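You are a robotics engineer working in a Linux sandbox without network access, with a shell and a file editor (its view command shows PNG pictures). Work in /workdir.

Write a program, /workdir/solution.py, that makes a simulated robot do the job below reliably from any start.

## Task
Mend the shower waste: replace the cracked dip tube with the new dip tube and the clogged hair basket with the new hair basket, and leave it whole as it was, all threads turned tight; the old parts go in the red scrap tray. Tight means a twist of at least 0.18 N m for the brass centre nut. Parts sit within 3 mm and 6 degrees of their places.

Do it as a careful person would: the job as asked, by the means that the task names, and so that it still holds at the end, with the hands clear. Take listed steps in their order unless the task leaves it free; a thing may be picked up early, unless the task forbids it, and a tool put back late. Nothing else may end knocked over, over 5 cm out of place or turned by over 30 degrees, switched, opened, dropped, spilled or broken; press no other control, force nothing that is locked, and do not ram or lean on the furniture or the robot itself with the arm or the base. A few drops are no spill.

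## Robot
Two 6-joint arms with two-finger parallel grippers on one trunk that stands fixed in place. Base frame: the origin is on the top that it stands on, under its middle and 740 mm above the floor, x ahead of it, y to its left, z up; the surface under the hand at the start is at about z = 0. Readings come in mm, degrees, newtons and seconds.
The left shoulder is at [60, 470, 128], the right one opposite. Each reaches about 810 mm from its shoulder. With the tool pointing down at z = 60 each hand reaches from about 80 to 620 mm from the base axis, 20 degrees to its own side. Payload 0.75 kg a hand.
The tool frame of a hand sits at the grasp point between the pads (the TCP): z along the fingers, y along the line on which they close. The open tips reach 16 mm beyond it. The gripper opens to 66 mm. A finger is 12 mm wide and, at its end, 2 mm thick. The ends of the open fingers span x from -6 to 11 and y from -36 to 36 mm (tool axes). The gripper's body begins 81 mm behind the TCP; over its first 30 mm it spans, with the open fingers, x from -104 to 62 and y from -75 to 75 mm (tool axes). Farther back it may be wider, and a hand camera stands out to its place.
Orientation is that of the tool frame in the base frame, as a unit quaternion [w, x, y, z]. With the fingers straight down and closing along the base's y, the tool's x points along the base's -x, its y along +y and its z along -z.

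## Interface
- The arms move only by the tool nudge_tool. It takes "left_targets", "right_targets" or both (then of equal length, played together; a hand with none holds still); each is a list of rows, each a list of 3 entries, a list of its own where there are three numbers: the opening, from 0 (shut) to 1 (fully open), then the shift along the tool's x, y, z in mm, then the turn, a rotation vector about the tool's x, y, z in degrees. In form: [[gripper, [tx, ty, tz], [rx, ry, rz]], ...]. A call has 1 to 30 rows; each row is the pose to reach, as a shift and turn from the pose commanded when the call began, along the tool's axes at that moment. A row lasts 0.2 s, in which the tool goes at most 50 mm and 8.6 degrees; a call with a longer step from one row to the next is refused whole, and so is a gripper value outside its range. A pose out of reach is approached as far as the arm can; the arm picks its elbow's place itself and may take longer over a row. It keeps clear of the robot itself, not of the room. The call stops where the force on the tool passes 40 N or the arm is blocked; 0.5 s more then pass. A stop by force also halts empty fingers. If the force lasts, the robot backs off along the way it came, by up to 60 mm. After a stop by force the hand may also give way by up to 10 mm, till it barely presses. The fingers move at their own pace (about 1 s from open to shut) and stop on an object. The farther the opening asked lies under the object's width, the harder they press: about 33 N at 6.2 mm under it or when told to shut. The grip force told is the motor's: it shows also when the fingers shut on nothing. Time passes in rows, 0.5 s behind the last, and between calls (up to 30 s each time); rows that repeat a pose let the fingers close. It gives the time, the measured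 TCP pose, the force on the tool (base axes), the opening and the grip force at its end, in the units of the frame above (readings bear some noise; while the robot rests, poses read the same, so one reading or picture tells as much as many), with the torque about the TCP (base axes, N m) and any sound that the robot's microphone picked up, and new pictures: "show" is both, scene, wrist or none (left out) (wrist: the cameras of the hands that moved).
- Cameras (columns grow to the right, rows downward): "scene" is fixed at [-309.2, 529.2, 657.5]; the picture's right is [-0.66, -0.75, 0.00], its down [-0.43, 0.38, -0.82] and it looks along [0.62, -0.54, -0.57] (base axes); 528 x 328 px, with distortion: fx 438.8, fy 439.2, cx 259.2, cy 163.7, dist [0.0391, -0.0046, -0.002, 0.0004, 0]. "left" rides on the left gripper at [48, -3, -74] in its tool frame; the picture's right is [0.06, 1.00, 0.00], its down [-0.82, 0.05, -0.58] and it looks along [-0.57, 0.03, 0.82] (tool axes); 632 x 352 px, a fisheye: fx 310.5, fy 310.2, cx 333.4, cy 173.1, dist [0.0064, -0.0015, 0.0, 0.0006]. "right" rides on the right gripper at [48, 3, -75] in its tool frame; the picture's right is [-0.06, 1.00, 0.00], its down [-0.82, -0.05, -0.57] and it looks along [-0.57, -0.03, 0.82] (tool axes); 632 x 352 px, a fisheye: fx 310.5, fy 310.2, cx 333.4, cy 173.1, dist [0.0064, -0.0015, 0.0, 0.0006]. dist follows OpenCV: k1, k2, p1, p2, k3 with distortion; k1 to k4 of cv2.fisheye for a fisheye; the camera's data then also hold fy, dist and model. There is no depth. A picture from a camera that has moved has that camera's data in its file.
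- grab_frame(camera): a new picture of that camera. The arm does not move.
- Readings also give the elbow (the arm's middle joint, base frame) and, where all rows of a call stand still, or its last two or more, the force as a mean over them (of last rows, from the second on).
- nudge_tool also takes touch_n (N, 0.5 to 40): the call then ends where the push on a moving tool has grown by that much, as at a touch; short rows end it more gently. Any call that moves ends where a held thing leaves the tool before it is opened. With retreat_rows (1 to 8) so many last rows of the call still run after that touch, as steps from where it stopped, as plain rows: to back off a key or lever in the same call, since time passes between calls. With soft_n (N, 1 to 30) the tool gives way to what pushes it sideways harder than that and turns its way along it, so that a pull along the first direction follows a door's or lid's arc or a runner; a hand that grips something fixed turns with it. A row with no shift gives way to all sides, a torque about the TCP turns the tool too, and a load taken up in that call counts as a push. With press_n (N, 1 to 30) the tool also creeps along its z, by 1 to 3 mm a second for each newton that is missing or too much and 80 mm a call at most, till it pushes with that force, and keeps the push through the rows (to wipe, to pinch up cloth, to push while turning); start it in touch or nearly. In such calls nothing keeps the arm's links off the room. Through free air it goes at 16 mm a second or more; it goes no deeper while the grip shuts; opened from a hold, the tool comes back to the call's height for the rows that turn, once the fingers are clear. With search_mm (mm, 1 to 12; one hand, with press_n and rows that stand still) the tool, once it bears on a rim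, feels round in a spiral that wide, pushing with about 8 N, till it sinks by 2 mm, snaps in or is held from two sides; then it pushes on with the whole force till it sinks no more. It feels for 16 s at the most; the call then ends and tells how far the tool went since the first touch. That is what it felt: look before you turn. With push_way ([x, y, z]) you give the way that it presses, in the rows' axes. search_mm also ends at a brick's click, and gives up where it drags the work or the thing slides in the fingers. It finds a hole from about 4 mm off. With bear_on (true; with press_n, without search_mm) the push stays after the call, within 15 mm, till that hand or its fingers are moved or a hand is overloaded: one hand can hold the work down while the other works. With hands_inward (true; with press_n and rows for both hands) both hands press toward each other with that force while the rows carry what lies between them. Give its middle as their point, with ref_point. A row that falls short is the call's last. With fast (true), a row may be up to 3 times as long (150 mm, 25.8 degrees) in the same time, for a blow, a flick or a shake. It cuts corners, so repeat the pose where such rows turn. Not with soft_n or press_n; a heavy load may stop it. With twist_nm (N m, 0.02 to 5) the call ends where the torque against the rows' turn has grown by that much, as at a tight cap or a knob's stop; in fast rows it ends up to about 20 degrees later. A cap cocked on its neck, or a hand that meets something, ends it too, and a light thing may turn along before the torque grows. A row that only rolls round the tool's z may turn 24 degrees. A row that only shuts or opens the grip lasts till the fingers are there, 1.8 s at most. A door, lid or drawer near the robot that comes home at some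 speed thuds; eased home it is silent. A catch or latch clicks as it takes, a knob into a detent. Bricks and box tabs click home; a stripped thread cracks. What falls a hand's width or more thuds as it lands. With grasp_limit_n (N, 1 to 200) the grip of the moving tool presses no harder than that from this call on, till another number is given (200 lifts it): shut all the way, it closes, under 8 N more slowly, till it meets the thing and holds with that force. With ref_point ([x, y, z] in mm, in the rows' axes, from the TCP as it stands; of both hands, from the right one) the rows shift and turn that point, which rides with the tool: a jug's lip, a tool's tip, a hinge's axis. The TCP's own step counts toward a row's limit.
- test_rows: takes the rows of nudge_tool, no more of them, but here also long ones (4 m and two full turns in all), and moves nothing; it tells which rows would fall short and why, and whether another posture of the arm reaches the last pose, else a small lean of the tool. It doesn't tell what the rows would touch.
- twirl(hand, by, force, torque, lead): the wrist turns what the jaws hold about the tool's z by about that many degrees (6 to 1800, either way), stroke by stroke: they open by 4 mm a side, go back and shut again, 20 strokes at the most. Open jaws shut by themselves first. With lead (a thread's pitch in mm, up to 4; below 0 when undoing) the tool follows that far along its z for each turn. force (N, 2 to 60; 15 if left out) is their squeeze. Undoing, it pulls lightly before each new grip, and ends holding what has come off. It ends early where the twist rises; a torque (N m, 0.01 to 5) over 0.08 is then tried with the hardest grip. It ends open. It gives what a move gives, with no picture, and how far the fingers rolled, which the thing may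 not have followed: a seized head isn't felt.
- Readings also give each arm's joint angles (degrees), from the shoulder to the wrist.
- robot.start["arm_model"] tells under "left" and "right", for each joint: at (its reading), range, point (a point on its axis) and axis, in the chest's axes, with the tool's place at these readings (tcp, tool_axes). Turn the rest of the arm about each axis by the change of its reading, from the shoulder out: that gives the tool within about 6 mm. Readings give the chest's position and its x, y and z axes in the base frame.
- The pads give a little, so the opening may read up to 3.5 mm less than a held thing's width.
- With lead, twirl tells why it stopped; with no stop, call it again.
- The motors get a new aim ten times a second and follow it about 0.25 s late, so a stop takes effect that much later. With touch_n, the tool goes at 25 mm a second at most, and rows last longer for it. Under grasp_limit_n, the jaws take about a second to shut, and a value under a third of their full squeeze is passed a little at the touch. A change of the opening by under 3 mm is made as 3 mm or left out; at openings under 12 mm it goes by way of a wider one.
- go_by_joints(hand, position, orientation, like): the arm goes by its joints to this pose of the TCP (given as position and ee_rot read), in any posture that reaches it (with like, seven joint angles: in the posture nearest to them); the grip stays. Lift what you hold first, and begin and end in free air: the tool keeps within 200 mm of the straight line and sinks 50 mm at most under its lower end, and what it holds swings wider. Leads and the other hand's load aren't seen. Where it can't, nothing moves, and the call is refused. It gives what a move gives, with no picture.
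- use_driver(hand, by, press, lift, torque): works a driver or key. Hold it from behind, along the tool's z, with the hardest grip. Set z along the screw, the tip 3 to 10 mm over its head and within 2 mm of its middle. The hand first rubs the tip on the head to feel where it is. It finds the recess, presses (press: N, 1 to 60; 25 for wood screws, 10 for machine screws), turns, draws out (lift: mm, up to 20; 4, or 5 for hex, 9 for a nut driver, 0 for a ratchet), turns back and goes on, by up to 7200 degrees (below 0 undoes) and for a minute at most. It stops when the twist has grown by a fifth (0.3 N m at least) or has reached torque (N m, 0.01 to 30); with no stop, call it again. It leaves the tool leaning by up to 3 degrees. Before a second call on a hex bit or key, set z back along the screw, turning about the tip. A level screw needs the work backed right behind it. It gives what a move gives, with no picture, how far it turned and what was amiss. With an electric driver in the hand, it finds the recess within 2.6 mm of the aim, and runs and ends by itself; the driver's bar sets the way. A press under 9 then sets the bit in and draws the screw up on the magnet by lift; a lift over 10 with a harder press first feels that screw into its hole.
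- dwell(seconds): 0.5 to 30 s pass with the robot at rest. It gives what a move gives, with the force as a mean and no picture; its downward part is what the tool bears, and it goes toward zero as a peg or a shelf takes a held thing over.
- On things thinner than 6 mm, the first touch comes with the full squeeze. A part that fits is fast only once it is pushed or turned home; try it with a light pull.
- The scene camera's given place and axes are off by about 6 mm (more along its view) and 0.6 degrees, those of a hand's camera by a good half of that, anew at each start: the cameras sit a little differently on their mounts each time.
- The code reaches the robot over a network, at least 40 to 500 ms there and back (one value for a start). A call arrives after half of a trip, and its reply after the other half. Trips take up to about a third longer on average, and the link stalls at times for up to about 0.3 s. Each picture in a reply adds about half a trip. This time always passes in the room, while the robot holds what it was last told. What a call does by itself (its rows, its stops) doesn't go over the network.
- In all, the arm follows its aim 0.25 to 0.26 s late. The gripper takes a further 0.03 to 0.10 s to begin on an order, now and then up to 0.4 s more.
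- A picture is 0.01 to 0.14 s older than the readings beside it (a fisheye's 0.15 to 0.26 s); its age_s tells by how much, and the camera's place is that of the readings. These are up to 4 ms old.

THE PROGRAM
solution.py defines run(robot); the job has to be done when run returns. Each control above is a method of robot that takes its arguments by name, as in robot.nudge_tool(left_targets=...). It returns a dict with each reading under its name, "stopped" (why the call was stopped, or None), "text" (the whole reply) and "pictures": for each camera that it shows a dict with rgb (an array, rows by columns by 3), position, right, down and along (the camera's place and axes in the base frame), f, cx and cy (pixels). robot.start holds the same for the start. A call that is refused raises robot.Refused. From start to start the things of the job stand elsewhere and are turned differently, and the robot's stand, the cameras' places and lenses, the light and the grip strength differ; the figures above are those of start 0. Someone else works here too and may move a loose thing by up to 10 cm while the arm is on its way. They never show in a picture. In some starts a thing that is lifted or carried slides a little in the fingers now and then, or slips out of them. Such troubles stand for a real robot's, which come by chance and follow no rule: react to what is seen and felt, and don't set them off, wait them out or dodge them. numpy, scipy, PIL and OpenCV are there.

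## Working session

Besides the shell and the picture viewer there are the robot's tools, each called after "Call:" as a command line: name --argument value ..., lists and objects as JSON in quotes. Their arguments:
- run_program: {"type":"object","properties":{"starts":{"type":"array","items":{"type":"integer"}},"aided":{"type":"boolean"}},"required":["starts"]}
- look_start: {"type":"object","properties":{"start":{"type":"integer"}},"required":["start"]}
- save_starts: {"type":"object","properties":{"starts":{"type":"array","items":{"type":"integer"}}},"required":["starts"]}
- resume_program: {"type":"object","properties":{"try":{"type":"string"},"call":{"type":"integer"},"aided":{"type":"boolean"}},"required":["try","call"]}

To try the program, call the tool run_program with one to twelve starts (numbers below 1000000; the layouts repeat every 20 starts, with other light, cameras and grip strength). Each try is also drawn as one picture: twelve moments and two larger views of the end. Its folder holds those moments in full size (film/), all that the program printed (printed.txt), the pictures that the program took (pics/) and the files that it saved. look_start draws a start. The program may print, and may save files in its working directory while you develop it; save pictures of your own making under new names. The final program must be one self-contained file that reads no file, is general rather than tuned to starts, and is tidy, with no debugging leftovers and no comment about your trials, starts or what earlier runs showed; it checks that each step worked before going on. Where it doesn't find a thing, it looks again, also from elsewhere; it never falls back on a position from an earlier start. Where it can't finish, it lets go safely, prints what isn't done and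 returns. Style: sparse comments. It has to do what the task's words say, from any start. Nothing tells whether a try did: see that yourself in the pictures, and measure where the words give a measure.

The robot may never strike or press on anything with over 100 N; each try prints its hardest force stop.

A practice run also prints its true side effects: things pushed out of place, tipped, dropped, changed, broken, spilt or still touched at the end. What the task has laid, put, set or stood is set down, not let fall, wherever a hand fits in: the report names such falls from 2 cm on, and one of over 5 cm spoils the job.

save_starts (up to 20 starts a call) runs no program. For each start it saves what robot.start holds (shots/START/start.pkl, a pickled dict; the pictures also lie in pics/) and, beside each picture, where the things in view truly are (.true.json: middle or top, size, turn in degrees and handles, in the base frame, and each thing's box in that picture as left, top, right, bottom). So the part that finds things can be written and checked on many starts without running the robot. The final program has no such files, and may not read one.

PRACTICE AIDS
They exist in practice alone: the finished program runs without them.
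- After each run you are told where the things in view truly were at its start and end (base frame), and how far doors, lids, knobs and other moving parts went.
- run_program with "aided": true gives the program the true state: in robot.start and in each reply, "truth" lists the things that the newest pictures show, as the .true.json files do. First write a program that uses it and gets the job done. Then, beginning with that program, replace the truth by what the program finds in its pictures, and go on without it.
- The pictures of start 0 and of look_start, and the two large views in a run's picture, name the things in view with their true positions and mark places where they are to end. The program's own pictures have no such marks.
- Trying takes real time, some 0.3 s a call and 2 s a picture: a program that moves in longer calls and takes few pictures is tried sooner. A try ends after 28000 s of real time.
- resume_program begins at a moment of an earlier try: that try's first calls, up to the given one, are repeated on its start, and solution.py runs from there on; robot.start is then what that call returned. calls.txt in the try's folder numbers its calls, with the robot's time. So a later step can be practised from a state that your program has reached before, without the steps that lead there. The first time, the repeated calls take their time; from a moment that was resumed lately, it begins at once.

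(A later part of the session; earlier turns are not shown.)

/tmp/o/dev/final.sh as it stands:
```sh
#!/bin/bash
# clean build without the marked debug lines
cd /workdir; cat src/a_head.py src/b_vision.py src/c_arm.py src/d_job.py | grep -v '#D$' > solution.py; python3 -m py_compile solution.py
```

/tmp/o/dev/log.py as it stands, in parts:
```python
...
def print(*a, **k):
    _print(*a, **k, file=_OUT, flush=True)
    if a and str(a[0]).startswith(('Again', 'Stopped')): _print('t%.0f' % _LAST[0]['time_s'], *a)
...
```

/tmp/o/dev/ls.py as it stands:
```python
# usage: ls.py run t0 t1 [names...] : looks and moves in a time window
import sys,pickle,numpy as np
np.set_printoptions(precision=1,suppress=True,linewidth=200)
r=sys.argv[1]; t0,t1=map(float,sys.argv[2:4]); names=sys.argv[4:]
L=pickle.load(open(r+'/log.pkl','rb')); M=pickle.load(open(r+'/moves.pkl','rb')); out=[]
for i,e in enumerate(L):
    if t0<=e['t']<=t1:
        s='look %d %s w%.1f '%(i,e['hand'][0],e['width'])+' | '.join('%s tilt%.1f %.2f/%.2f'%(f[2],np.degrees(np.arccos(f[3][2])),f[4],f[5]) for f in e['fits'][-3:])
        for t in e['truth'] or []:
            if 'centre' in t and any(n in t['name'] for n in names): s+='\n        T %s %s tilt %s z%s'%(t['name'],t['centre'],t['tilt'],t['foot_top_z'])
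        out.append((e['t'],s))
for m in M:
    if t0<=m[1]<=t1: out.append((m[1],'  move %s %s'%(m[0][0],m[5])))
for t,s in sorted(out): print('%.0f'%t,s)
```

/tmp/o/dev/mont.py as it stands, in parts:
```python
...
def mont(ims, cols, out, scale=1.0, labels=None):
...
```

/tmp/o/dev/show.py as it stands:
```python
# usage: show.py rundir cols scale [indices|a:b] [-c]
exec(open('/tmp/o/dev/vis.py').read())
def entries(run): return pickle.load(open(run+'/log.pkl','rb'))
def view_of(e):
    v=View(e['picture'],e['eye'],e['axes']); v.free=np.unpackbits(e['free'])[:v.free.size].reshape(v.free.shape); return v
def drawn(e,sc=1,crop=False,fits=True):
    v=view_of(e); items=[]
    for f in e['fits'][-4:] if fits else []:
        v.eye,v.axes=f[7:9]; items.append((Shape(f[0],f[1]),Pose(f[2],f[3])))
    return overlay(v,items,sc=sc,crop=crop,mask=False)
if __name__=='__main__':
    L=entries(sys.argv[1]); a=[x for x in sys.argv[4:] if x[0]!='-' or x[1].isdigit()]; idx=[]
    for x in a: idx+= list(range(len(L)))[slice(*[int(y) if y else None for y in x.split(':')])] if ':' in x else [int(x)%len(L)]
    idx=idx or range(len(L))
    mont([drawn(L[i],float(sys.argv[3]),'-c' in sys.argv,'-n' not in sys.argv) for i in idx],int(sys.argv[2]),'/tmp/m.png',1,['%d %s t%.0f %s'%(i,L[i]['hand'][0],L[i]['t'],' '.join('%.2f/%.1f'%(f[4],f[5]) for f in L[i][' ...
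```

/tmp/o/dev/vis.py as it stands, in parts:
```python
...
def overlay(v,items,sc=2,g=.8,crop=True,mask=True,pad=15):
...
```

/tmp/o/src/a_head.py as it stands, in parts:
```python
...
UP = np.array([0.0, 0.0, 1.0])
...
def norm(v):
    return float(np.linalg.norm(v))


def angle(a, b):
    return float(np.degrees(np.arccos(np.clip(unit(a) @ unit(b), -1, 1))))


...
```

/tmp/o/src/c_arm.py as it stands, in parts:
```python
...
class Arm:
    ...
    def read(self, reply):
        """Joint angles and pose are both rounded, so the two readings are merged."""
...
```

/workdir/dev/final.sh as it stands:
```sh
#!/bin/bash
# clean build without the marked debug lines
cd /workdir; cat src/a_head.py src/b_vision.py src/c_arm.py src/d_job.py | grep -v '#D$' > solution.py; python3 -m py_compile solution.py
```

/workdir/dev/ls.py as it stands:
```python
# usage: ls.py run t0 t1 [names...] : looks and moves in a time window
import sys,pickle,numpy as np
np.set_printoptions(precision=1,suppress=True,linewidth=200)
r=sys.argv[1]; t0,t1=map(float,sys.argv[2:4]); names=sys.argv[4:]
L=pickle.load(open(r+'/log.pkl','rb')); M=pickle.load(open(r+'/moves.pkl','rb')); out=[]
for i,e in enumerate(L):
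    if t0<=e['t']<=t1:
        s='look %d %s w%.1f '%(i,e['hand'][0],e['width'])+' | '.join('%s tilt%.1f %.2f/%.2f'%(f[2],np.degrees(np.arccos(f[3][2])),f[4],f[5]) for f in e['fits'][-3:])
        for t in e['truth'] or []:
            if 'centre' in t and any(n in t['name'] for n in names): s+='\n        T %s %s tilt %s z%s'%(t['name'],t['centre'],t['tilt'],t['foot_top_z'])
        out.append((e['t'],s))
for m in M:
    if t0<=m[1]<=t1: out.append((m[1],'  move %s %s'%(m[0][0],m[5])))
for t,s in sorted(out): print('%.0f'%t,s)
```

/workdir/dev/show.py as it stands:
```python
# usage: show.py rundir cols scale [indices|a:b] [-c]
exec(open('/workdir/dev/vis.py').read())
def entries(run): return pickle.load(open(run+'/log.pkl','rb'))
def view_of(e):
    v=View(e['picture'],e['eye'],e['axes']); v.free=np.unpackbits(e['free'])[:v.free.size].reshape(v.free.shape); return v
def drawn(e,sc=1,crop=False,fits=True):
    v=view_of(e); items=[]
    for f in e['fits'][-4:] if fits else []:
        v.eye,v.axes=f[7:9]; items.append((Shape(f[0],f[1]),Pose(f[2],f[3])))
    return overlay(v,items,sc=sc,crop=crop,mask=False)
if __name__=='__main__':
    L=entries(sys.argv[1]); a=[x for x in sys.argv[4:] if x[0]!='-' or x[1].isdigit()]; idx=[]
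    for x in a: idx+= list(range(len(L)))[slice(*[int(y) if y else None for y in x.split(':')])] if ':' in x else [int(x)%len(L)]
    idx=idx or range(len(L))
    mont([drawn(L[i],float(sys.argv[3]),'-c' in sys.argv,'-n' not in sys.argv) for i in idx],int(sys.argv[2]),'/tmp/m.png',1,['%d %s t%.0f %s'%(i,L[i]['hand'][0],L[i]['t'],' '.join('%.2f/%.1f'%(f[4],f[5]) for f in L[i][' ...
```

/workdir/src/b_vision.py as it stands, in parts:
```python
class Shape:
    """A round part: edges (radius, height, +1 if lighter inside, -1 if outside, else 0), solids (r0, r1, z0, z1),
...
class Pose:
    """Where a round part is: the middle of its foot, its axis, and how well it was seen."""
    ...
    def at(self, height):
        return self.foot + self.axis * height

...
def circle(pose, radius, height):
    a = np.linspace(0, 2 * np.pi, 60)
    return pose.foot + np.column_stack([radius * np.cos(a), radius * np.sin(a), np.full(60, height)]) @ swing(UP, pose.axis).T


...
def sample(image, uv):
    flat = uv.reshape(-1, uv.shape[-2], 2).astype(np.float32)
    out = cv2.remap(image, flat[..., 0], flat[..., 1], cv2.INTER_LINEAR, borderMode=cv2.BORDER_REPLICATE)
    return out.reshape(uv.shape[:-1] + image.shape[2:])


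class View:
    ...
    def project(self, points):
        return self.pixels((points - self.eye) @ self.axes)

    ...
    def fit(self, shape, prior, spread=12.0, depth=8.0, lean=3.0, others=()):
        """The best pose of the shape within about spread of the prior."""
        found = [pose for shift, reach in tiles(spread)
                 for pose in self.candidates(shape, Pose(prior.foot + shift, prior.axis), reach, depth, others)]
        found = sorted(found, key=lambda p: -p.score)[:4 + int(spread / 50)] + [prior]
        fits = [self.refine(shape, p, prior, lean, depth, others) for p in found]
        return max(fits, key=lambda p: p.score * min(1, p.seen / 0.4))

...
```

Call:
run_program --starts '[60,80,87,41,42,43,46,49,52,54,57,58]' --aided true

```text
start 60: the program ran to its end; ended at 1085 s after 589 calls; force stops 0; side effects: none; picture: runs/050_start60/film.png
truly, at the start (base frame, mm): shower waste body middle [285.0, -32.0, 45.0], turned -95.0 degrees; new dip tube middle [269.0, 302.0, 28.0], turned -171.0 degrees; new hair basket middle [263.0, 166.0, 19.0], turned -88.0 degrees; chrome waste cover middle [275.0, -31.0, 90.0], turned -95.0 degrees; cracked dip tube middle [275.0, -31.0, 42.0], turned -95.0 degrees; red scrap tray top [252.0, -283.0, 4.0], turned -108.0 degrees; waste spares tray middle [275.0, 235.0, 19.0], turned -90.0 degrees; shower waste leaflet middle [533.0, -52.0, 133.0], turned -90.0 degrees; red scrap tray middle [252.0, -283.0, 14.0], turned -108.0 degrees
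truly, at the end (base frame, mm): shower waste body middle [280.0, -38.0, 45.0], turned -97.0 degrees; new dip tube middle [270.0, -37.0, 42.0], turned -179.0 degrees; new hair basket middle [271.0, -37.0, 60.0], turned -102.0 degrees; brass centre nut middle [270.0, -37.0, 82.0], turned -104.0 degrees; chrome waste cover middle [270.0, -37.0, 90.0], turned -98.0 degrees; cracked dip tube middle [283.0, -288.0, 28.0], turned -125.0 degrees; clogged hair basket middle [205.0, -264.0, 19.0], turned -107.0 degrees; red scrap tray top [252.0, -283.0, 4.0], turned -108.0 degrees; red scrap tray middle [252.0, -283.0, 14.0], turned -108.0 degrees; waste spares tray middle [275.0, 235.0, 19.0], turned -90.0 degrees; tap grease tub middle [430.0, -560.0, 20.0], turned -110.0 degrees
t226 Again: the cover got away.
t418 Again: the nut got away.
t572 Again: the cracked tube got away.
t692 Again: the new tube did not go in.

start 80: the program ran to its end; ended at 773 s after 444 calls; force stops 0; side effects: none; picture: runs/050_start80/film.png
truly, at the start (base frame, mm): shower waste body middle [285.0, -32.0, 45.0], turned -95.0 degrees; new dip tube middle [269.0, 302.0, 28.0], turned -171.0 degrees; new hair basket middle [263.0, 166.0, 19.0], turned -88.0 degrees; chrome waste cover middle [275.0, -31.0, 90.0], turned -95.0 degrees; red scrap tray top [252.0, -283.0, 4.0], turned -108.0 degrees; waste spares tray middle [275.0, 235.0, 19.0], turned -90.0 degrees; shower waste leaflet middle [533.0, -52.0, 133.0], turned -90.0 degrees; red scrap tray middle [252.0, -283.0, 14.0], turned -108.0 degrees
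truly, at the end (base frame, mm): shower waste body middle [285.0, -33.0, 45.0], turned -96.0 degrees; new dip tube middle [275.0, -32.0, 42.0], turned 159.0 degrees; new hair basket middle [275.0, -32.0, 60.0], turned -100.0 degrees; brass centre nut middle [275.0, -32.0, 82.0], turned -113.0 degrees; chrome waste cover middle [275.0, -32.0, 90.0], turned -96.0 degrees; cracked dip tube middle [300.0, -292.0, 28.0], turned -129.0 degrees; clogged hair basket middle [209.0, -265.0, 19.0], turned -107.0 degrees; red scrap tray top [252.0, -283.0, 4.0], turned -108.0 degrees; red scrap tray middle [252.0, -283.0, 14.0], turned -108.0 degrees; waste spares tray middle [275.0, 235.0, 19.0], turned -90.0 degrees; thread tape reel middle [412.0, 557.0, 23.0], turned -90.0 degrees; thread tape reel middle [410.0, 560.0, 8.0], turned -90.0 degrees; tap grease tub middle [430.0, -560.0, 20.0], turned -110.0 degrees

start 87: the program ran to its end; ended at 1360 s after 678 calls; force stops 0; side effects: none; picture: runs/050_start87/film.png
truly, at the start (base frame, mm): shower waste body middle [275.0, -14.0, 45.0], turned -49.0 degrees; new dip tube middle [317.0, 215.0, 30.0], turned -91.0 degrees; new hair basket middle [199.0, 250.0, 19.0], turned -39.0 degrees; chrome waste cover middle [268.0, -20.0, 90.0], turned -49.0 degrees; red scrap tray top [252.0, -265.0, 4.0], turned -92.0 degrees; shower waste leaflet middle [522.0, -66.0, 133.0], turned -89.0 degrees; waste spares tray middle [272.0, 235.0, 19.0], turned -91.0 degrees; red scrap tray middle [252.0, -265.0, 14.0], turned -92.0 degrees
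truly, at the end (base frame, mm): shower waste body middle [270.0, -20.0, 45.0], turned -47.0 degrees; new dip tube middle [262.0, -27.0, 42.0], turned -147.0 degrees; new hair basket middle [262.0, -27.0, 60.0], turned 4.0 degrees; brass centre nut middle [262.0, -27.0, 82.0], turned 78.0 degrees; chrome waste cover middle [262.0, -27.0, 90.0], turned -50.0 degrees; cracked dip tube middle [307.0, -257.0, 28.0], turned -67.0 degrees; clogged hair basket middle [199.0, -264.0, 19.0], turned -53.0 degrees; red scrap tray top [252.0, -265.0, 4.0], turned -92.0 degrees; red scrap tray middle [252.0, -265.0, 14.0], turned -92.0 degrees; waste spares tray middle [272.0, 235.0, 19.0], turned -91.0 degrees; tap grease tub middle [430.0, -560.0, 20.0], turned -110.0 degrees
t181 Again: the cover got away.
t363 Again: the nut got away.
t616 Again: the clogged basket got away.
t740 Again: the cracked tube got away.
t878 Again: the new tube got away.
t1025 Again: the new basket got away.

start 41: the program ran to its end; ended at 783 s after 456 calls; force stops 0; side effects: none; picture: runs/050_start41/film.png
truly, at the start (base frame, mm): shower waste body middle [204.0, -27.0, 45.0], turned -76.0 degrees; new dip tube middle [316.0, 295.0, 28.0], turned 53.0 degrees; new hair basket middle [199.0, 262.0, 19.0], turned -167.0 degrees; chrome waste cover middle [194.0, -29.0, 90.0], turned -76.0 degrees; cracked dip tube middle [194.0, -29.0, 42.0], turned -76.0 degrees; clogged hair basket middle [194.0, -29.0, 60.0], turned -76.0 degrees; red scrap tray top [285.0, -242.0, 4.0], turned -91.0 degrees; waste spares tray middle [275.0, 235.0, 19.0], turned -90.0 degrees; shower waste leaflet middle [527.0, -18.0, 133.0], turned -88.0 degrees; red scrap tray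 middle [285.0, -242.0, 14.0], turned -91.0 degrees
truly, at the end (base frame, mm): shower waste body middle [206.0, -26.0, 45.0], turned -76.0 degrees; new dip tube middle [195.0, -28.0, 42.0], turned 11.0 degrees; new hair basket middle [195.0, -28.0, 60.0], turned 175.0 degrees; chrome waste cover middle [196.0, -28.0, 90.0], turned -87.0 degrees; cracked dip tube middle [337.0, -235.0, 28.0], turned -109.0 degrees; clogged hair basket middle [237.0, -244.0, 19.0], turned -97.0 degrees; red scrap tray top [285.0, -242.0, 4.0], turned -91.0 degrees; waste spares tray middle [275.0, 235.0, 19.0], turned -90.0 degrees; red scrap tray middle [285.0, -242.0, 14.0], turned -91.0 degrees; tap grease tub middle [430.0, -560.0, 20.0], turned -110.0 degrees
t720 Again: the cover got away.

start 42: the program ran to its end; ended at 372 s after 115 calls; force stops 0; side effects: none; picture: runs/050_start42/film.png
truly, at the start (base frame, mm): shower waste body middle [354.0, -116.0, 45.0], turned -70.0 degrees; new dip tube middle [362.0, 187.0, 29.0], turned -21.0 degrees; new hair basket middle [250.0, 154.0, 19.0], turned -1.0 degrees; chrome waste cover middle [344.0, -120.0, 90.0], turned -70.0 degrees; red scrap tray top [288.0, -349.0, 4.0], turned -87.0 degrees; waste spares tray middle [302.0, 144.0, 19.0], turned -88.0 degrees; red scrap tray middle [288.0, -349.0, 14.0], turned -87.0 degrees; shower waste leaflet middle [570.0, -100.0, 133.0], turned -90.0 degrees
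truly, at the end (base frame, mm): shower waste body middle [354.0, -116.0, 45.0], turned -70.0 degrees; new dip tube middle [362.0, 187.0, 29.0], turned -21.0 degrees; new hair basket middle [250.0, 154.0, 19.0], turned -1.0 degrees; brass centre nut middle [345.0, -120.0, 83.0], turned -70.0 degrees; chrome waste cover middle [261.0, -151.0, 58.0], turned -70.0 degrees; cracked dip tube middle [345.0, -120.0, 42.0], turned -70.0 degrees; clogged hair basket middle [345.0, -120.0, 60.0], turned -71.0 degrees; red scrap tray top [288.0, -349.0, 4.0], turned -87.0 degrees; red scrap tray middle [288.0, -349.0, 14.0], turned -87.0 degrees; waste spares tray middle [302.0, 144.0, 19.0], turned -88.0 degrees; thread tape reel middle [462.0, 457.0, 23.0], turned -90.0 degrees; thread tape reel middle [460.0, 460.0, 8.0], turned -90.0 degrees
t353 Stopped, as the cover was not found. Not done: take off the cover, undo the nut, scrap the clogged basket, scrap the cracked tube, fit the new tube, fit the new basket, tighten the nut, put on the cover.

start 43: the program ran to its end; ended at 534 s after 233 calls; force stops 0; side effects: none; picture: runs/050_start43/film.png
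truly, at the start (base frame, mm): shower waste body middle [335.0, 52.0, 45.0], turned -131.0 degrees; new dip tube middle [387.0, 342.0, 29.0], turned 111.0 degrees; new hair basket middle [250.0, 266.0, 21.0], turned -90.0 degrees; chrome waste cover middle [327.0, 59.0, 90.0], turned -131.0 degrees; cracked dip tube middle [327.0, 59.0, 42.0], turned -131.0 degrees; clogged hair basket middle [327.0, 59.0, 60.0], turned -131.0 degrees; red scrap tray top [283.0, -230.0, 4.0], turned -113.0 degrees; waste spares tray middle [320.0, 306.0, 19.0], turned -90.0 degrees; red scrap tray middle [283.0, -230.0, 14.0], turned -113.0 degrees; shower waste leaflet middle [576.0, 117.0, 133.0], turned -91.0 degrees; thread tape reel middle [462.0, 607.0, 23.0], turned -90.0 degrees; thread tape reel middle [460.0, 610.0, 8.0], turned -90.0 degrees
truly, at the end (base frame, mm): 
t268 Again: the cover got away.
t292 Again: the cover could not be gripped.
t315 Again: the cover could not be gripped.
t342 Again: the cover could not be gripped.
t420 Again: the cover could not be gripped.
t456 Again: the cover could not be gripped.
t491 Again: the cover could not be gripped.
t526 Again: the cover could not be gripped.
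t526 Stopped, as the cover could not be gripped. Not done: take off the cover, undo the nut, scrap the clogged basket, scrap the cracked tube, fit the new tube, fit the new basket, tighten the nut, put on the cover.

start 46: the program ran to its end; ended at 1109 s after 581 calls; force stops 0; side effects: none; picture: runs/050_start46/film.png
truly, at the start (base frame, mm): shower waste body middle [328.0, 40.0, 45.0], turned -62.0 degrees; new dip tube middle [370.0, 265.0, 30.0], turned -90.0 degrees; new hair basket middle [255.0, 245.0, 21.0], turned -90.0 degrees; chrome waste cover middle [319.0, 36.0, 90.0], turned -62.0 degrees; cracked dip tube middle [319.0, 36.0, 42.0], turned -62.0 degrees; red scrap tray top [252.0, -227.0, 4.0], turned -66.0 degrees; red scrap tray middle [252.0, -227.0, 14.0], turned -66.0 degrees; waste spares tray middle [325.0, 285.0, 19.0], turned -90.0 degrees; shower waste leaflet middle [587.0, 45.0, 133.0], turned -90.0 degrees
truly, at the end (base frame, mm): shower waste body middle [329.0, 40.0, 45.0], turned -60.0 degrees; new dip tube middle [320.0, 35.0, 42.0], turned -116.0 degrees; new hair basket middle [320.0, 35.0, 60.0], turned -104.0 degrees; chrome waste cover middle [320.0, 35.0, 90.0], turned -62.0 degrees; cracked dip tube middle [297.0, -195.0, 28.0], turned -75.0 degrees; clogged hair basket middle [205.0, -243.0, 19.0], turned -65.0 degrees; red scrap tray top [252.0, -227.0, 4.0], turned -66.0 degrees; red scrap tray middle [252.0, -227.0, 14.0], turned -66.0 degrees; waste spares tray middle [325.0, 286.0, 19.0], turned -90.0 degrees; tap grease tub middle [480.0, -510.0, 20.0], turned -110.0 degrees
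t180 Again: the cover got away.
t443 Again: the nut got away.
t544 Again: the clogged basket got away.
t687 Again: the new tube got away.
t819 Again: the new basket got away.

start 49: the program ran to its end; ended at 1357 s after 636 calls; force stops 0; side effects: none; picture: runs/050_start49/film.png
truly, at the start (base frame, mm): shower waste body middle [304.0, -12.0, 45.0], turned -91.0 degrees; new dip tube middle [371.0, 251.0, 28.0], turned 75.0 degrees; new hair basket middle [255.0, 145.0, 21.0], turned -90.0 degrees; chrome waste cover middle [294.0, -12.0, 90.0], turned -91.0 degrees; red scrap tray top [307.0, -261.0, 4.0], turned -75.0 degrees; red scrap tray middle [307.0, -261.0, 14.0], turned -75.0 degrees; shower waste leaflet middle [575.0, -72.0, 133.0], turned -90.0 degrees; waste spares tray middle [325.0, 185.0, 19.0], turned -90.0 degrees
truly, at the end (base frame, mm): shower waste body middle [305.0, -10.0, 45.0], turned -92.0 degrees; new dip tube middle [295.0, -10.0, 42.0], turned 45.0 degrees; new hair basket middle [295.0, -10.0, 60.0], turned -97.0 degrees; brass centre nut middle [295.0, -10.0, 82.0], turned 132.0 degrees; chrome waste cover middle [295.0, -10.0, 90.0], turned -98.0 degrees; cracked dip tube middle [346.0, -242.0, 28.0], turned -126.0 degrees; clogged hair basket middle [256.0, -273.0, 19.0], turned -109.0 degrees; red scrap tray top [307.0, -263.0, 4.0], turned -75.0 degrees; red scrap tray middle [307.0, -263.0, 14.0], turned -75.0 degrees; waste spares tray middle [325.0, 185.0, 19.0], turned -90.0 degrees; thread tape reel middle [462.0, 507.0, 23.0], turned -90.0 degrees
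t360 Again: the nut got away.
t712 Again: the cracked tube got away.
t904 Again: the new basket got away.
t1291 Again: the cover got away.

start 52: the program ran to its end; ended at 939 s after 521 calls; force stops 0; side effects: none; picture: runs/050_start52/film.png
truly, at the start (base frame, mm): shower waste body middle [201.0, 6.0, 45.0], turned -86.0 degrees; new dip tube middle [261.0, 274.0, 29.0], turned -119.0 degrees; new hair basket middle [146.0, 245.0, 19.0], turned 126.0 degrees; chrome waste cover middle [191.0, 6.0, 90.0], turned -86.0 degrees; red scrap tray top [197.0, -252.0, 4.0], turned -59.0 degrees; tap grease tub middle [380.0, -560.0, 20.0], turned -110.0 degrees; waste spares tray middle [225.0, 235.0, 19.0], turned -90.0 degrees; shower waste leaflet middle [480.0, 13.0, 133.0], turned -90.0 degrees; red scrap tray middle [197.0, -252.0, 14.0], turned -59.0 degrees; thread tape reel middle [362.0, 557.0, 23.0], turned -90.0 degrees; thread tape reel middle [360.0, 560.0, 8.0], turned -90.0 degrees
truly, at the end (base frame, mm): shower waste body middle [201.0, 6.0, 45.0], turned -85.0 degrees; chrome waste cover middle [191.0, 5.0, 90.0], turned -90.0 degrees; cracked dip tube middle [243.0, -214.0, 28.0], turned -105.0 degrees; clogged hair basket middle [157.0, -275.0, 19.0], turned -95.0 degrees; red scrap tray top [197.0, -252.0, 4.0], turned -59.0 degrees; red scrap tray middle [197.0, -252.0, 14.0], turned -59.0 degrees; waste spares tray middle [225.0, 235.0, 19.0], turned -90.0 degrees; thread tape reel middle [362.0, 557.0, 23.0], turned -90.0 degrees; tap grease tub middle [380.0, -560.0, 20.0], turned -110.0 degrees; thread tape reel middle [360.0, 560.0, 8.0], turned -90.0 degrees
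t180 Again: the cover got away.
t373 Again: the nut got away.
t566 Again: the new tube got away.

start 54: the program ran to its end; ended at 951 s after 506 calls; force stops 0; side effects: none; picture: runs/050_start54/film.png
truly, at the start (base frame, mm): shower waste body middle [365.0, 11.0, 45.0], turned -93.0 degrees; new dip tube middle [358.0, 238.0, 30.0], turned -95.0 degrees; new hair basket middle [253.0, 290.0, 19.0], turned 153.0 degrees; chrome waste cover middle [354.0, 11.0, 90.0], turned -93.0 degrees; cracked dip tube middle [354.0, 11.0, 42.0], turned -93.0 degrees; clogged hair basket middle [354.0, 11.0, 60.0], turned -93.0 degrees; red scrap tray top [275.0, -191.0, 4.0], turned -84.0 degrees; waste spares tray middle [315.0, 262.0, 19.0], turned -95.0 degrees; red scrap tray middle [275.0, -191.0, 14.0], turned -84.0 degrees; shower waste leaflet middle [577.0, 0.0, 133.0], turned -92.0 degrees; thread tape reel middle [462.0, 557.0, 23.0], turned -90.0 degrees; thread tape reel middle [460.0, 560.0, 8.0], turned -90.0 degrees
truly, at the end (base frame, mm): shower waste body middle [362.0, 14.0, 45.0], turned -91.0 degrees; new dip tube middle [352.0, 14.0, 42.0], turned -115.0 degrees; new hair basket middle [351.0, 15.0, 60.0], turned 145.0 degrees; chrome waste cover middle [352.0, 15.0, 90.0], turned -91.0 degrees; cracked dip tube middle [333.0, -176.0, 28.0], turned -102.0 degrees; clogged hair basket middle [222.0, -190.0, 19.0], turned -89.0 degrees; red scrap tray top [275.0, -191.0, 4.0], turned -84.0 degrees; red scrap tray middle [275.0, -191.0, 14.0], turned -84.0 degrees; waste spares tray middle [315.0, 262.0, 19.0], turned -95.0 degrees; thread tape reel middle [462.0, 557.0, 23.0], turned -90.0 degrees
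t363 Again: the clogged basket got away.
t508 Again: the new tube got away.
t912 Again: the cover got away.

start 57: the program ran to its end; ended at 1012 s after 517 calls; force stops 0; side effects: none; picture: runs/050_start57/film.png
truly, at the start (base frame, mm): shower waste body middle [263.0, -2.0, 45.0], turned -113.0 degrees; new dip tube middle [320.0, 215.0, 30.0], turned -90.0 degrees; new hair basket middle [205.0, 195.0, 21.0], turned -90.0 degrees; chrome waste cover middle [254.0, 2.0, 90.0], turned -113.0 degrees; red scrap tray top [254.0, -267.0, 4.0], turned -116.0 degrees; waste spares tray middle [275.0, 235.0, 19.0], turned -90.0 degrees; shower waste leaflet middle [522.0, -5.0, 133.0], turned -90.0 degrees; red scrap tray middle [254.0, -267.0, 14.0], turned -116.0 degrees
truly, at the end (base frame, mm): shower waste body middle [263.0, -2.0, 45.0], turned -113.0 degrees; new dip tube middle [253.0, 2.0, 42.0], turned -113.0 degrees; chrome waste cover middle [253.0, 2.0, 90.0], turned -113.0 degrees; cracked dip tube middle [288.0, -272.0, 28.0], turned 126.0 degrees; clogged hair basket middle [210.0, -236.0, 19.0], turned -111.0 degrees; red scrap tray top [254.0, -267.0, 4.0], turned -116.0 degrees; red scrap tray middle [254.0, -267.0, 14.0], turned -116.0 degrees; waste spares tray middle [274.0, 236.0, 19.0], turned -90.0 degrees; thread tape reel middle [412.0, 557.0, 23.0], turned -90.0 degrees; thread tape reel middle [410.0, 560.0, 8.0], turned -90.0 degrees; tap grease tub middle [430.0, -560.0, 20.0], turned -110.0 degrees
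t381 Again: the clogged basket got away.
t478 Again: the cracked tube got away.
t936 Again: the cover got away.

start 58: the program ran to its end; ended at 1442 s after 723 calls; force stops 1, the hardest at 41 N; side effects: none; picture: runs/050_start58/film.png
truly, at the start (base frame, mm): shower waste body middle [249.0, 43.0, 45.0], turned -109.0 degrees; new dip tube middle [362.0, 328.0, 28.0], turned -102.0 degrees; new hair basket middle [256.0, 301.0, 19.0], turned -82.0 degrees; chrome waste cover middle [240.0, 46.0, 90.0], turned -109.0 degrees; cracked dip tube middle [240.0, 46.0, 42.0], turned -109.0 degrees; clogged hair basket middle [240.0, 46.0, 60.0], turned -109.0 degrees; red scrap tray top [308.0, -236.0, 4.0], turned -83.0 degrees; waste spares tray middle [297.0, 279.0, 19.0], turned -99.0 degrees; red scrap tray middle [308.0, -236.0, 14.0], turned -83.0 degrees; shower waste leaflet middle [569.0, 90.0, 133.0], turned -89.0 degrees
truly, at the end (base frame, mm): shower waste body middle [246.0, 47.0, 45.0], turned -109.0 degrees; new dip tube middle [236.0, 51.0, 42.0], turned -137.0 degrees; new hair basket middle [236.0, 51.0, 60.0], turned -112.0 degrees; chrome waste cover middle [236.0, 51.0, 90.0], turned -109.0 degrees; cracked dip tube middle [361.0, -217.0, 28.0], turned -138.0 degrees; clogged hair basket middle [263.0, -236.0, 19.0], turned -122.0 degrees; red scrap tray top [308.0, -236.0, 4.0], turned -83.0 degrees; waste spares tray middle [299.0, 282.0, 19.0], turned -99.0 degrees; red scrap tray middle [308.0, -236.0, 14.0], turned -83.0 degrees; tap grease tub middle [480.0, -510.0, 20.0], turned -110.0 degrees
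t330 Again: the nut got away.
t358 Again: the nut could not be gripped.
t710 Again: the nut could not be gripped.
t817 Again: the clogged basket got away.
t974 Again: the new tube got away.
t1371 Again: the cover got away.
```

```bash
cd /workdir && dev/final.sh; for d in runs/050_*; do echo "$d: forced $(grep -c SLIP $d/dev.txt) real $(grep -c 'left the tool' $d/dev.txt) $(grep Stopped $d/printed.txt)"; done
```

```text
runs/050_start41: forced 1 real 0 
runs/050_start42: forced 1 real 0 t353 Stopped, as the cover was not found. Not done: take off the cover, undo the nut, scrap the clogged basket, scrap the cracked tube, fit the new tube, fit the new basket, tighten the nut, put on the cover.
runs/050_start43: forced 1 real 0 t526 Stopped, as the cover could not be gripped. Not done: take off the cover, undo the nut, scrap the clogged basket, scrap the cracked tube, fit the new tube, fit the new basket, tighten the nut, put on the cover.
runs/050_start46: forced 5 real 0 
runs/050_start49: forced 4 real 0 
runs/050_start52: forced 3 real 0 
runs/050_start54: forced 3 real 0 
runs/050_start57: forced 3 real 0 
runs/050_start58: forced 4 real 0 
runs/050_start60: forced 3 real 0 
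runs/050_start80: forced 0 real 0 
runs/050_start87: forced 6 real 0 
```

```bash
cd /workdir && grep -A16 'SLIP cover' runs/050_start42/dev.txt | cut -c1-150; grep -A12 'SLIP cover' runs/050_start43/dev.txt | cut -c1-150; python3 dev/ls.py runs/050_start42 140 215 cover | grep -v move | cut -c1-120| tail -14;  python3 dev/ls.py runs/050_start43 140 235 cover | grep -v move | cut -c1-120| tail -14; grep -n -B6 -A6 '41 N\|force on the tool passed\|passed' runs/050_start58/dev.txt | cut -c1-200 | head -40
```

```text
  SLIP cover [ 168.7 -170.4  106.7]
77 t171 locate right cover
80 t175 search right cover
82 t180 examine right cover
examined 0.25 (array([ 266.4, -141.3,   48.4]), 30)
     T chrome waste cover [261.0, -151.0, 58.0] yaw -70.0 tilt 61 [-5.0, 121.0]
106 t328 examine right cover
  ! 107 339.2 right right hand out of reach, approached as far as the arm can: row 9 (row 9: joint 1 at its end (1 is at the shoulder); short by 10.0 
  ! 108 340.3 right right hand out of reach, approached as far as the arm can: row 1 (row 1: joint 1 at its end (1 is at the shoulder); short by 9.0 m
  ! 112 351.9 right right hand out of reach, approached as far as the arm can: row 8 (row 8: joint 1 at its end (1 is at the shoulder); short by 3.0 m
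examined 0.13 (array([ -72.2, -474.8,   56.5]), 14)
     T chrome waste cover [261.0, -151.0, 58.0] yaw -70.0 tilt 61 [-5.0, 121.0]
Stopped, as the cover was not found. Not done: take off the cover, undo the nut, scrap the clogged basket, scrap the cracked tube, fit the new tube, f
113 t353 leave 
  SLIP cover [183.3 134.6 107.8]
75 t172 locate left cover
78 t176 search left cover
80 t181 examine left cover
examined 0.34 (array([ 86. , 130.3,  20.5]), 10)
94 t219 examine left cover
examined 0.51 (array([ 92.7, 138.5,  34.7]), 1)
Again: the cover got away.
[s1.pkl call 108]
108 t268 open_cover 
108 t268 pick_up left cover
grip cost -18.0 way 0 slope 0 lean 0 tool 0 room 73.5
111 t276 take left cover
146 look 24 r w43.0 [ 344.4 -120.5   67.2] tilt0.6 0.53/0.65
        T chrome waste cover [344.0, -120.0, 90.0] tilt 0 z[67.0, 112.0]
180 look 25 r w65.8 [ 328.2 -126.    81.6] tilt0.2 0.00/0.00 | [ 302.1 -115.3    4.4] tilt1.5 0.31/0.69
        T chrome waste cover [261.0, -151.0, 58.0] tilt 61 z[-5.0, 121.0]
194 look 26 r w65.8 [ 270.3 -141.9   37.5] tilt24.8 0.14/0.85 | [ 281.  -136.9   25.2] tilt31.6 0.24/0.87 | [ 272.9 -139
        T chrome waste cover [261.0, -151.0, 58.0] tilt 61 z[-5.0, 121.0]
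201 look 27 r w65.8 [ 264.3 -143.7   39.7] tilt26.7 0.11/0.93 | [ 270.2 -137.    30.9] tilt30.7 0.19/0.99 | [ 272.6 -134
        T chrome waste cover [261.0, -151.0, 58.0] tilt 61 z[-5.0, 121.0]
206 look 28 r w65.8 [ 264.8 -145.2   41.4] tilt26.4 0.36/0.95 | [ 275.6 -134.9   28.8] tilt29.8 0.31/0.93 | [ 277.1 -136
        T chrome waste cover [261.0, -151.0, 58.0] tilt 61 z[-5.0, 121.0]
150 look 24 l w43.1 [328.8  58.3  67. ] tilt0.7 0.55/0.67
        T chrome waste cover [327.0, 59.0, 90.0] tilt 0 z[67.0, 112.0]
181 look 25 l w65.7 [328.1  59.3  77.2] tilt0.7 0.68/1.00 | [ 93.8 140.9  10.4] tilt0.4 0.68/0.86
189 look 26 l w65.7 [ 96.7 134.   17.2] tilt21.5 0.25/0.95 | [ 89.5 135.9   2.8] tilt26.2 0.31/1.00 | [ 93.2 132.6  11.4
200 look 27 l w65.7 [ 93.  134.4  17.3] tilt24.1 0.30/0.94 | [ 91.7 132.5   9.1] tilt25.2 0.31/0.93 | [ 95.  138.9   6.8
208 look 28 l w65.7 [ 98.3 134.4  13.7] tilt23.9 0.29/0.94 | [ 92.9 135.4   6.9] tilt27.6 0.29/1.00 | [ 89.1 135.3  17.7
219 look 29 l w65.7 [327.9  59.5  76.4] tilt0.3 0.68/1.00 | [ 92.6 139.4   1.8] tilt2.5 0.47/0.85
235 look 30 l w65.7 [ 92.3 131.7   1.9] tilt10.4 0.31/0.84 | [ 93.2 129.1 -13. ] tilt2.0 0.24/0.80 | [ 89.  129.4  -0.1]
78-300 t654 search left nut
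79-303 t661 examine left nut
80-examined 0.73 (array([68.1, 58.6,  7.4]), 1)
81-     T brass centre nut [69.0, 56.0, 7.0] yaw 98.0 tilt 0 [0.0, 14.0]
82-grip cost -18.0 way 0 slope 0 lean 0 tool 0 room 26.0
83-318 t702 take left nut
84:  ! 320 706.1 left stopped in row 4 (left hand): the force on the tool passed its limit at 41 N (the readings are from after the stop) (hand on the robot's body); the commanded pose is now the meas
85-Again: the nut could not be gripped.
86-[s2.pkl call 323]
87-323 t710 undo_nut 
88-323 t710 pick_up left nut
89-grip cost -17.5 way 45 slope 0 lean 0 tool 0 room 25.4
90-325 t712 take left nut
```

```bash
cd /workdir && python3 dev/show.py runs/050_start42 2 1 25 26 27 28 -n && cp /tmp/m.png /tmp/a.png && python3 dev/show.py runs/050_start43 2 1 25 26 27 28 -n && python3 -c "
import cv2,numpy as np
cv2.imwrite('/tmp/m.png',np.vstack([cv2.imread('/tmp/a.png'),cv2.imread('/tmp/m.png')]))"; sed -n 55,78p runs/050_start58/dev.txt | cut -c1-220
```

```text
examined 0.15 (array([113.4, 125.8,  41.2]), 37)
     T brass centre nut [123.0, 112.0, 14.0] yaw 150.0 tilt 90 [-5.0, 33.0]
243 t510 search left nut
245 t515 examine left nut
examined 0.52 (array([240.4,  52.6,  87.4]), 152)
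     T brass centre nut [123.0, 112.0, 14.0] yaw 150.0 tilt 90 [-5.0, 33.0]
253 t546 examine left nut
examined 0.69 (array([122.6, 113.9,  11.6]), 90)
     T brass centre nut [123.0, 112.0, 14.0] yaw 150.0 tilt 90 [-5.0, 33.0]
259 t568 pick_up left nut
grip cost -0.1 way 82 slope 60 lean -20 tool 30 room 6.3
262 t576 take left nut
272 t596 park left
spot [152. 140.   0.] 52.0 []
spot [128. 116.   0.] 78.31319 [80.]
281 t613 examine left nut
  ! 283 617.3 left left hand out of reach, approached as far as the arm can: row 6 (row 6: joint 6 at its end (1 is at the shoulder); short by 2.0 mm and 7.0 degrees)
  ! 284 618.4 left left hand out of reach, approached as far as the arm can: row 2 (row 2: joint 6 at its end (1 is at the shoulder); short by 2.0 mm and 4.0 degrees)
  ! 285 619.3 left left hand out of reach, approached as far as the arm can: row 1 (row 1: joint 6 at its end (1 is at the shoulder); short by 1.0 mm and 6.0 degrees)
examined 0.5 (array([124. , 112.3,   5.7]), 2)
     T brass centre nut [123.0, 111.0, 7.0] yaw 103.0 tilt 0 [0.0, 14.0]
291 t634 search left nut
297 t648 pick_up left nut
300 t654 search left nut
```

View /tmp/m.png

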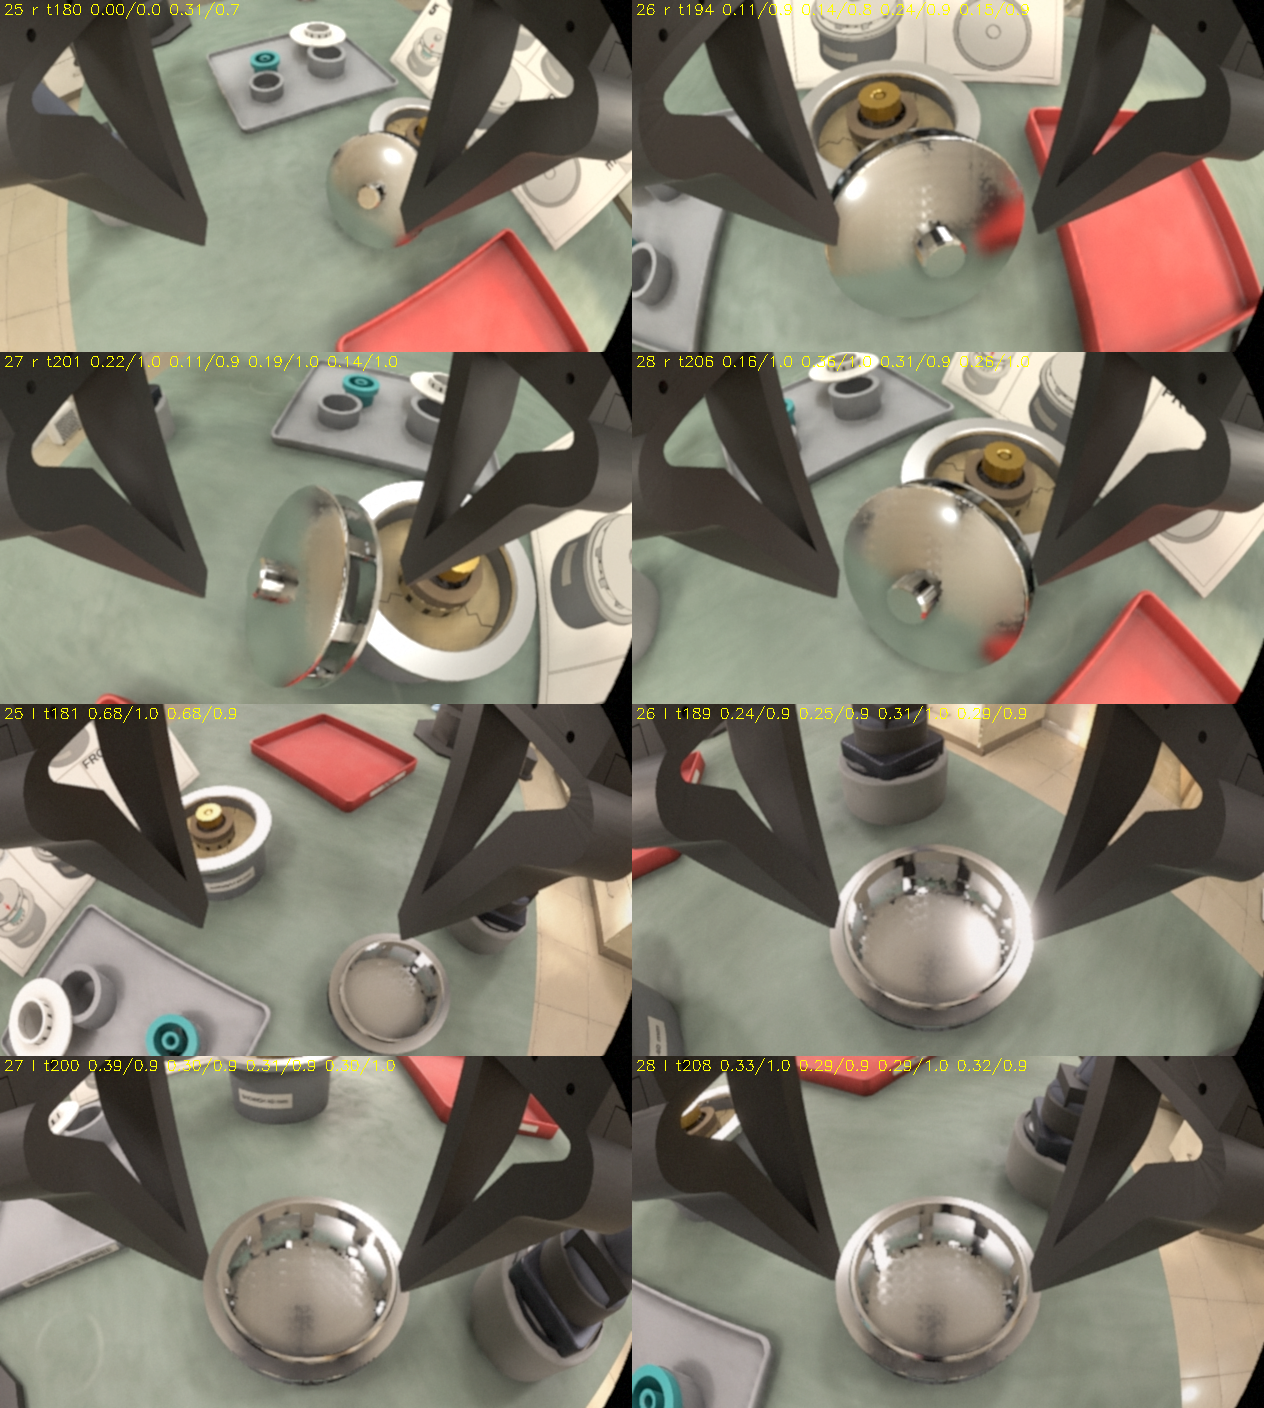

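```bash
cd /workdir && cat > /tmp/geo.py <<'E'
import sys; sys.argv=['x','x']
exec(open('/workdir/dev/t_case.py').read())
L=entries('runs/050_start43')
V=[view_of(L[i]) for i in (26,27,28)]
S=Shape([(58,7.7,0),(58,27.1,0),(48,0,0)],[(0,58,25.8,27.1),(46,58,7.7,9),(46,48,0,7.7),(0,10.8,27,45.3)])
ims=[]
for v in V:
    p=v.fit(S,Pose([93,136,45.3],-UP),15,6,3); print(p.foot,angle(p.axis,UP),p.score)
    for z in (0,):
        out=[]
        for r in np.arange(42,51,.5):
            pts=circle(p,r,z); uv=v.project(pts); c=v.project(p.at(z)); n=uv-c; n/=np.linalg.norm(n,axis=1)[:,None]
            g=np.linalg.norm(sample(v.lab,(uv+.7*n)[None])-sample(v.lab,(uv-.7*n)[None]),axis=2); out.append('%.1f:%.0f'%(r,np.median(g)))
        print(' '.join(out))
    ims.append(overlay(v,[(S,p)],sc=3,mask=False))
ims.append(overlay(V[0],[(Shape([],[]) if 0 else Shape([(1,0,0)],[(0,1,0,1)]),Pose([93,136,20]))],sc=3,mask=False,pad=105))
P=Shape([(42,0,0),(42,40,0)],[(0,42,0,40)])
best=[]
for r in range(30,60,3):
  for h in range(25,70,4):
    P=Shape([(r,0,0),(r,h,0)],[(0,r,0,h)],walls=True); p=V[0].fit(P,Pose([0,0,0]),6,1,.5); best.append((round(p.score,2),r,h,p.foot))
best.sort(key=lambda b:-b[0]); print(best[:5])
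mont(ims,2,'/tmp/m.png',1,['']*4)
E
python3 /tmp/geo.py; python3 dev/ls.py runs/050_start58 700 715 nut | cut -c1-140;  python3 dev/show.py runs/050_start58 1 1 0 -n >/dev/null; python3 /tmp/geo.py >/dev/null
```

```text
[ 93.01 138.98  46.18] 179.67386737517438 0.5964282791535093
42.0:2 42.5:2 43.0:2 43.5:2 44.0:4 44.5:6 45.0:7 45.5:10 46.0:7 46.5:4 47.0:2 47.5:2 48.0:2 48.5:2 49.0:2 49.5:3 50.0:3 50.5:3
[ 92.9  138.71  46.57] 179.3941519814025 0.6166657102842663
42.0:2 42.5:2 43.0:2 43.5:2 44.0:2 44.5:3 45.0:4 45.5:5 46.0:5 46.5:3 47.0:2 47.5:3 48.0:4 48.5:3 49.0:2 49.5:2 50.0:3 50.5:3
[ 92.65 138.68  46.24] 179.9561505712681 0.5502508017491762
42.0:2 42.5:2 43.0:2 43.5:3 44.0:4 44.5:7 45.0:10 45.5:11 46.0:9 46.5:4 47.0:2 47.5:3 48.0:3 48.5:3 49.0:2 49.5:3 50.0:3 50.5:2
[(0.39, 51, 45, array([ 0.48, -3.18, -0.05])), (0.36, 48, 45, array([0.57, 0.32, 0.08])), (0.34, 48, 57, array([ 0.81,  0.47, -0.04])), (0.31, 51, 53, array([-0.66, -3.43, -0.07])), (0.31, 54, 45, array([ 1.19, -6.44,  0.02]))]
702   move l [55.6 65.7 64.4]
702 look 74 l w64.9 [68.5 58.9  0.1] tilt0.0 0.73/1.00 | [12.7 16.  -0. ] tilt0.0 0.10/0.52
        T brass centre nut [69.0, 56.0, 7.0] tilt 0 z[0.0, 14.0]
705   move l [51.6 51.4 61. ]
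706   move l [51.6 51.6 61.5]
707   move l [51.6 51.7 61.5]
710   move l [53.4 52.6 92.3]
711   move l [58.3 64.9 63. ]
712 look 75 l w65.5 [68.8 58.9  0. ] tilt0.0 0.73/1.00 | [14.1 16.1 -0.1] tilt0.0 0.11/0.50
        T brass centre nut [69.0, 56.0, 7.0] tilt 0 z[0.0, 14.0]
715   move l [ 55.1  64.1 137.7]
```

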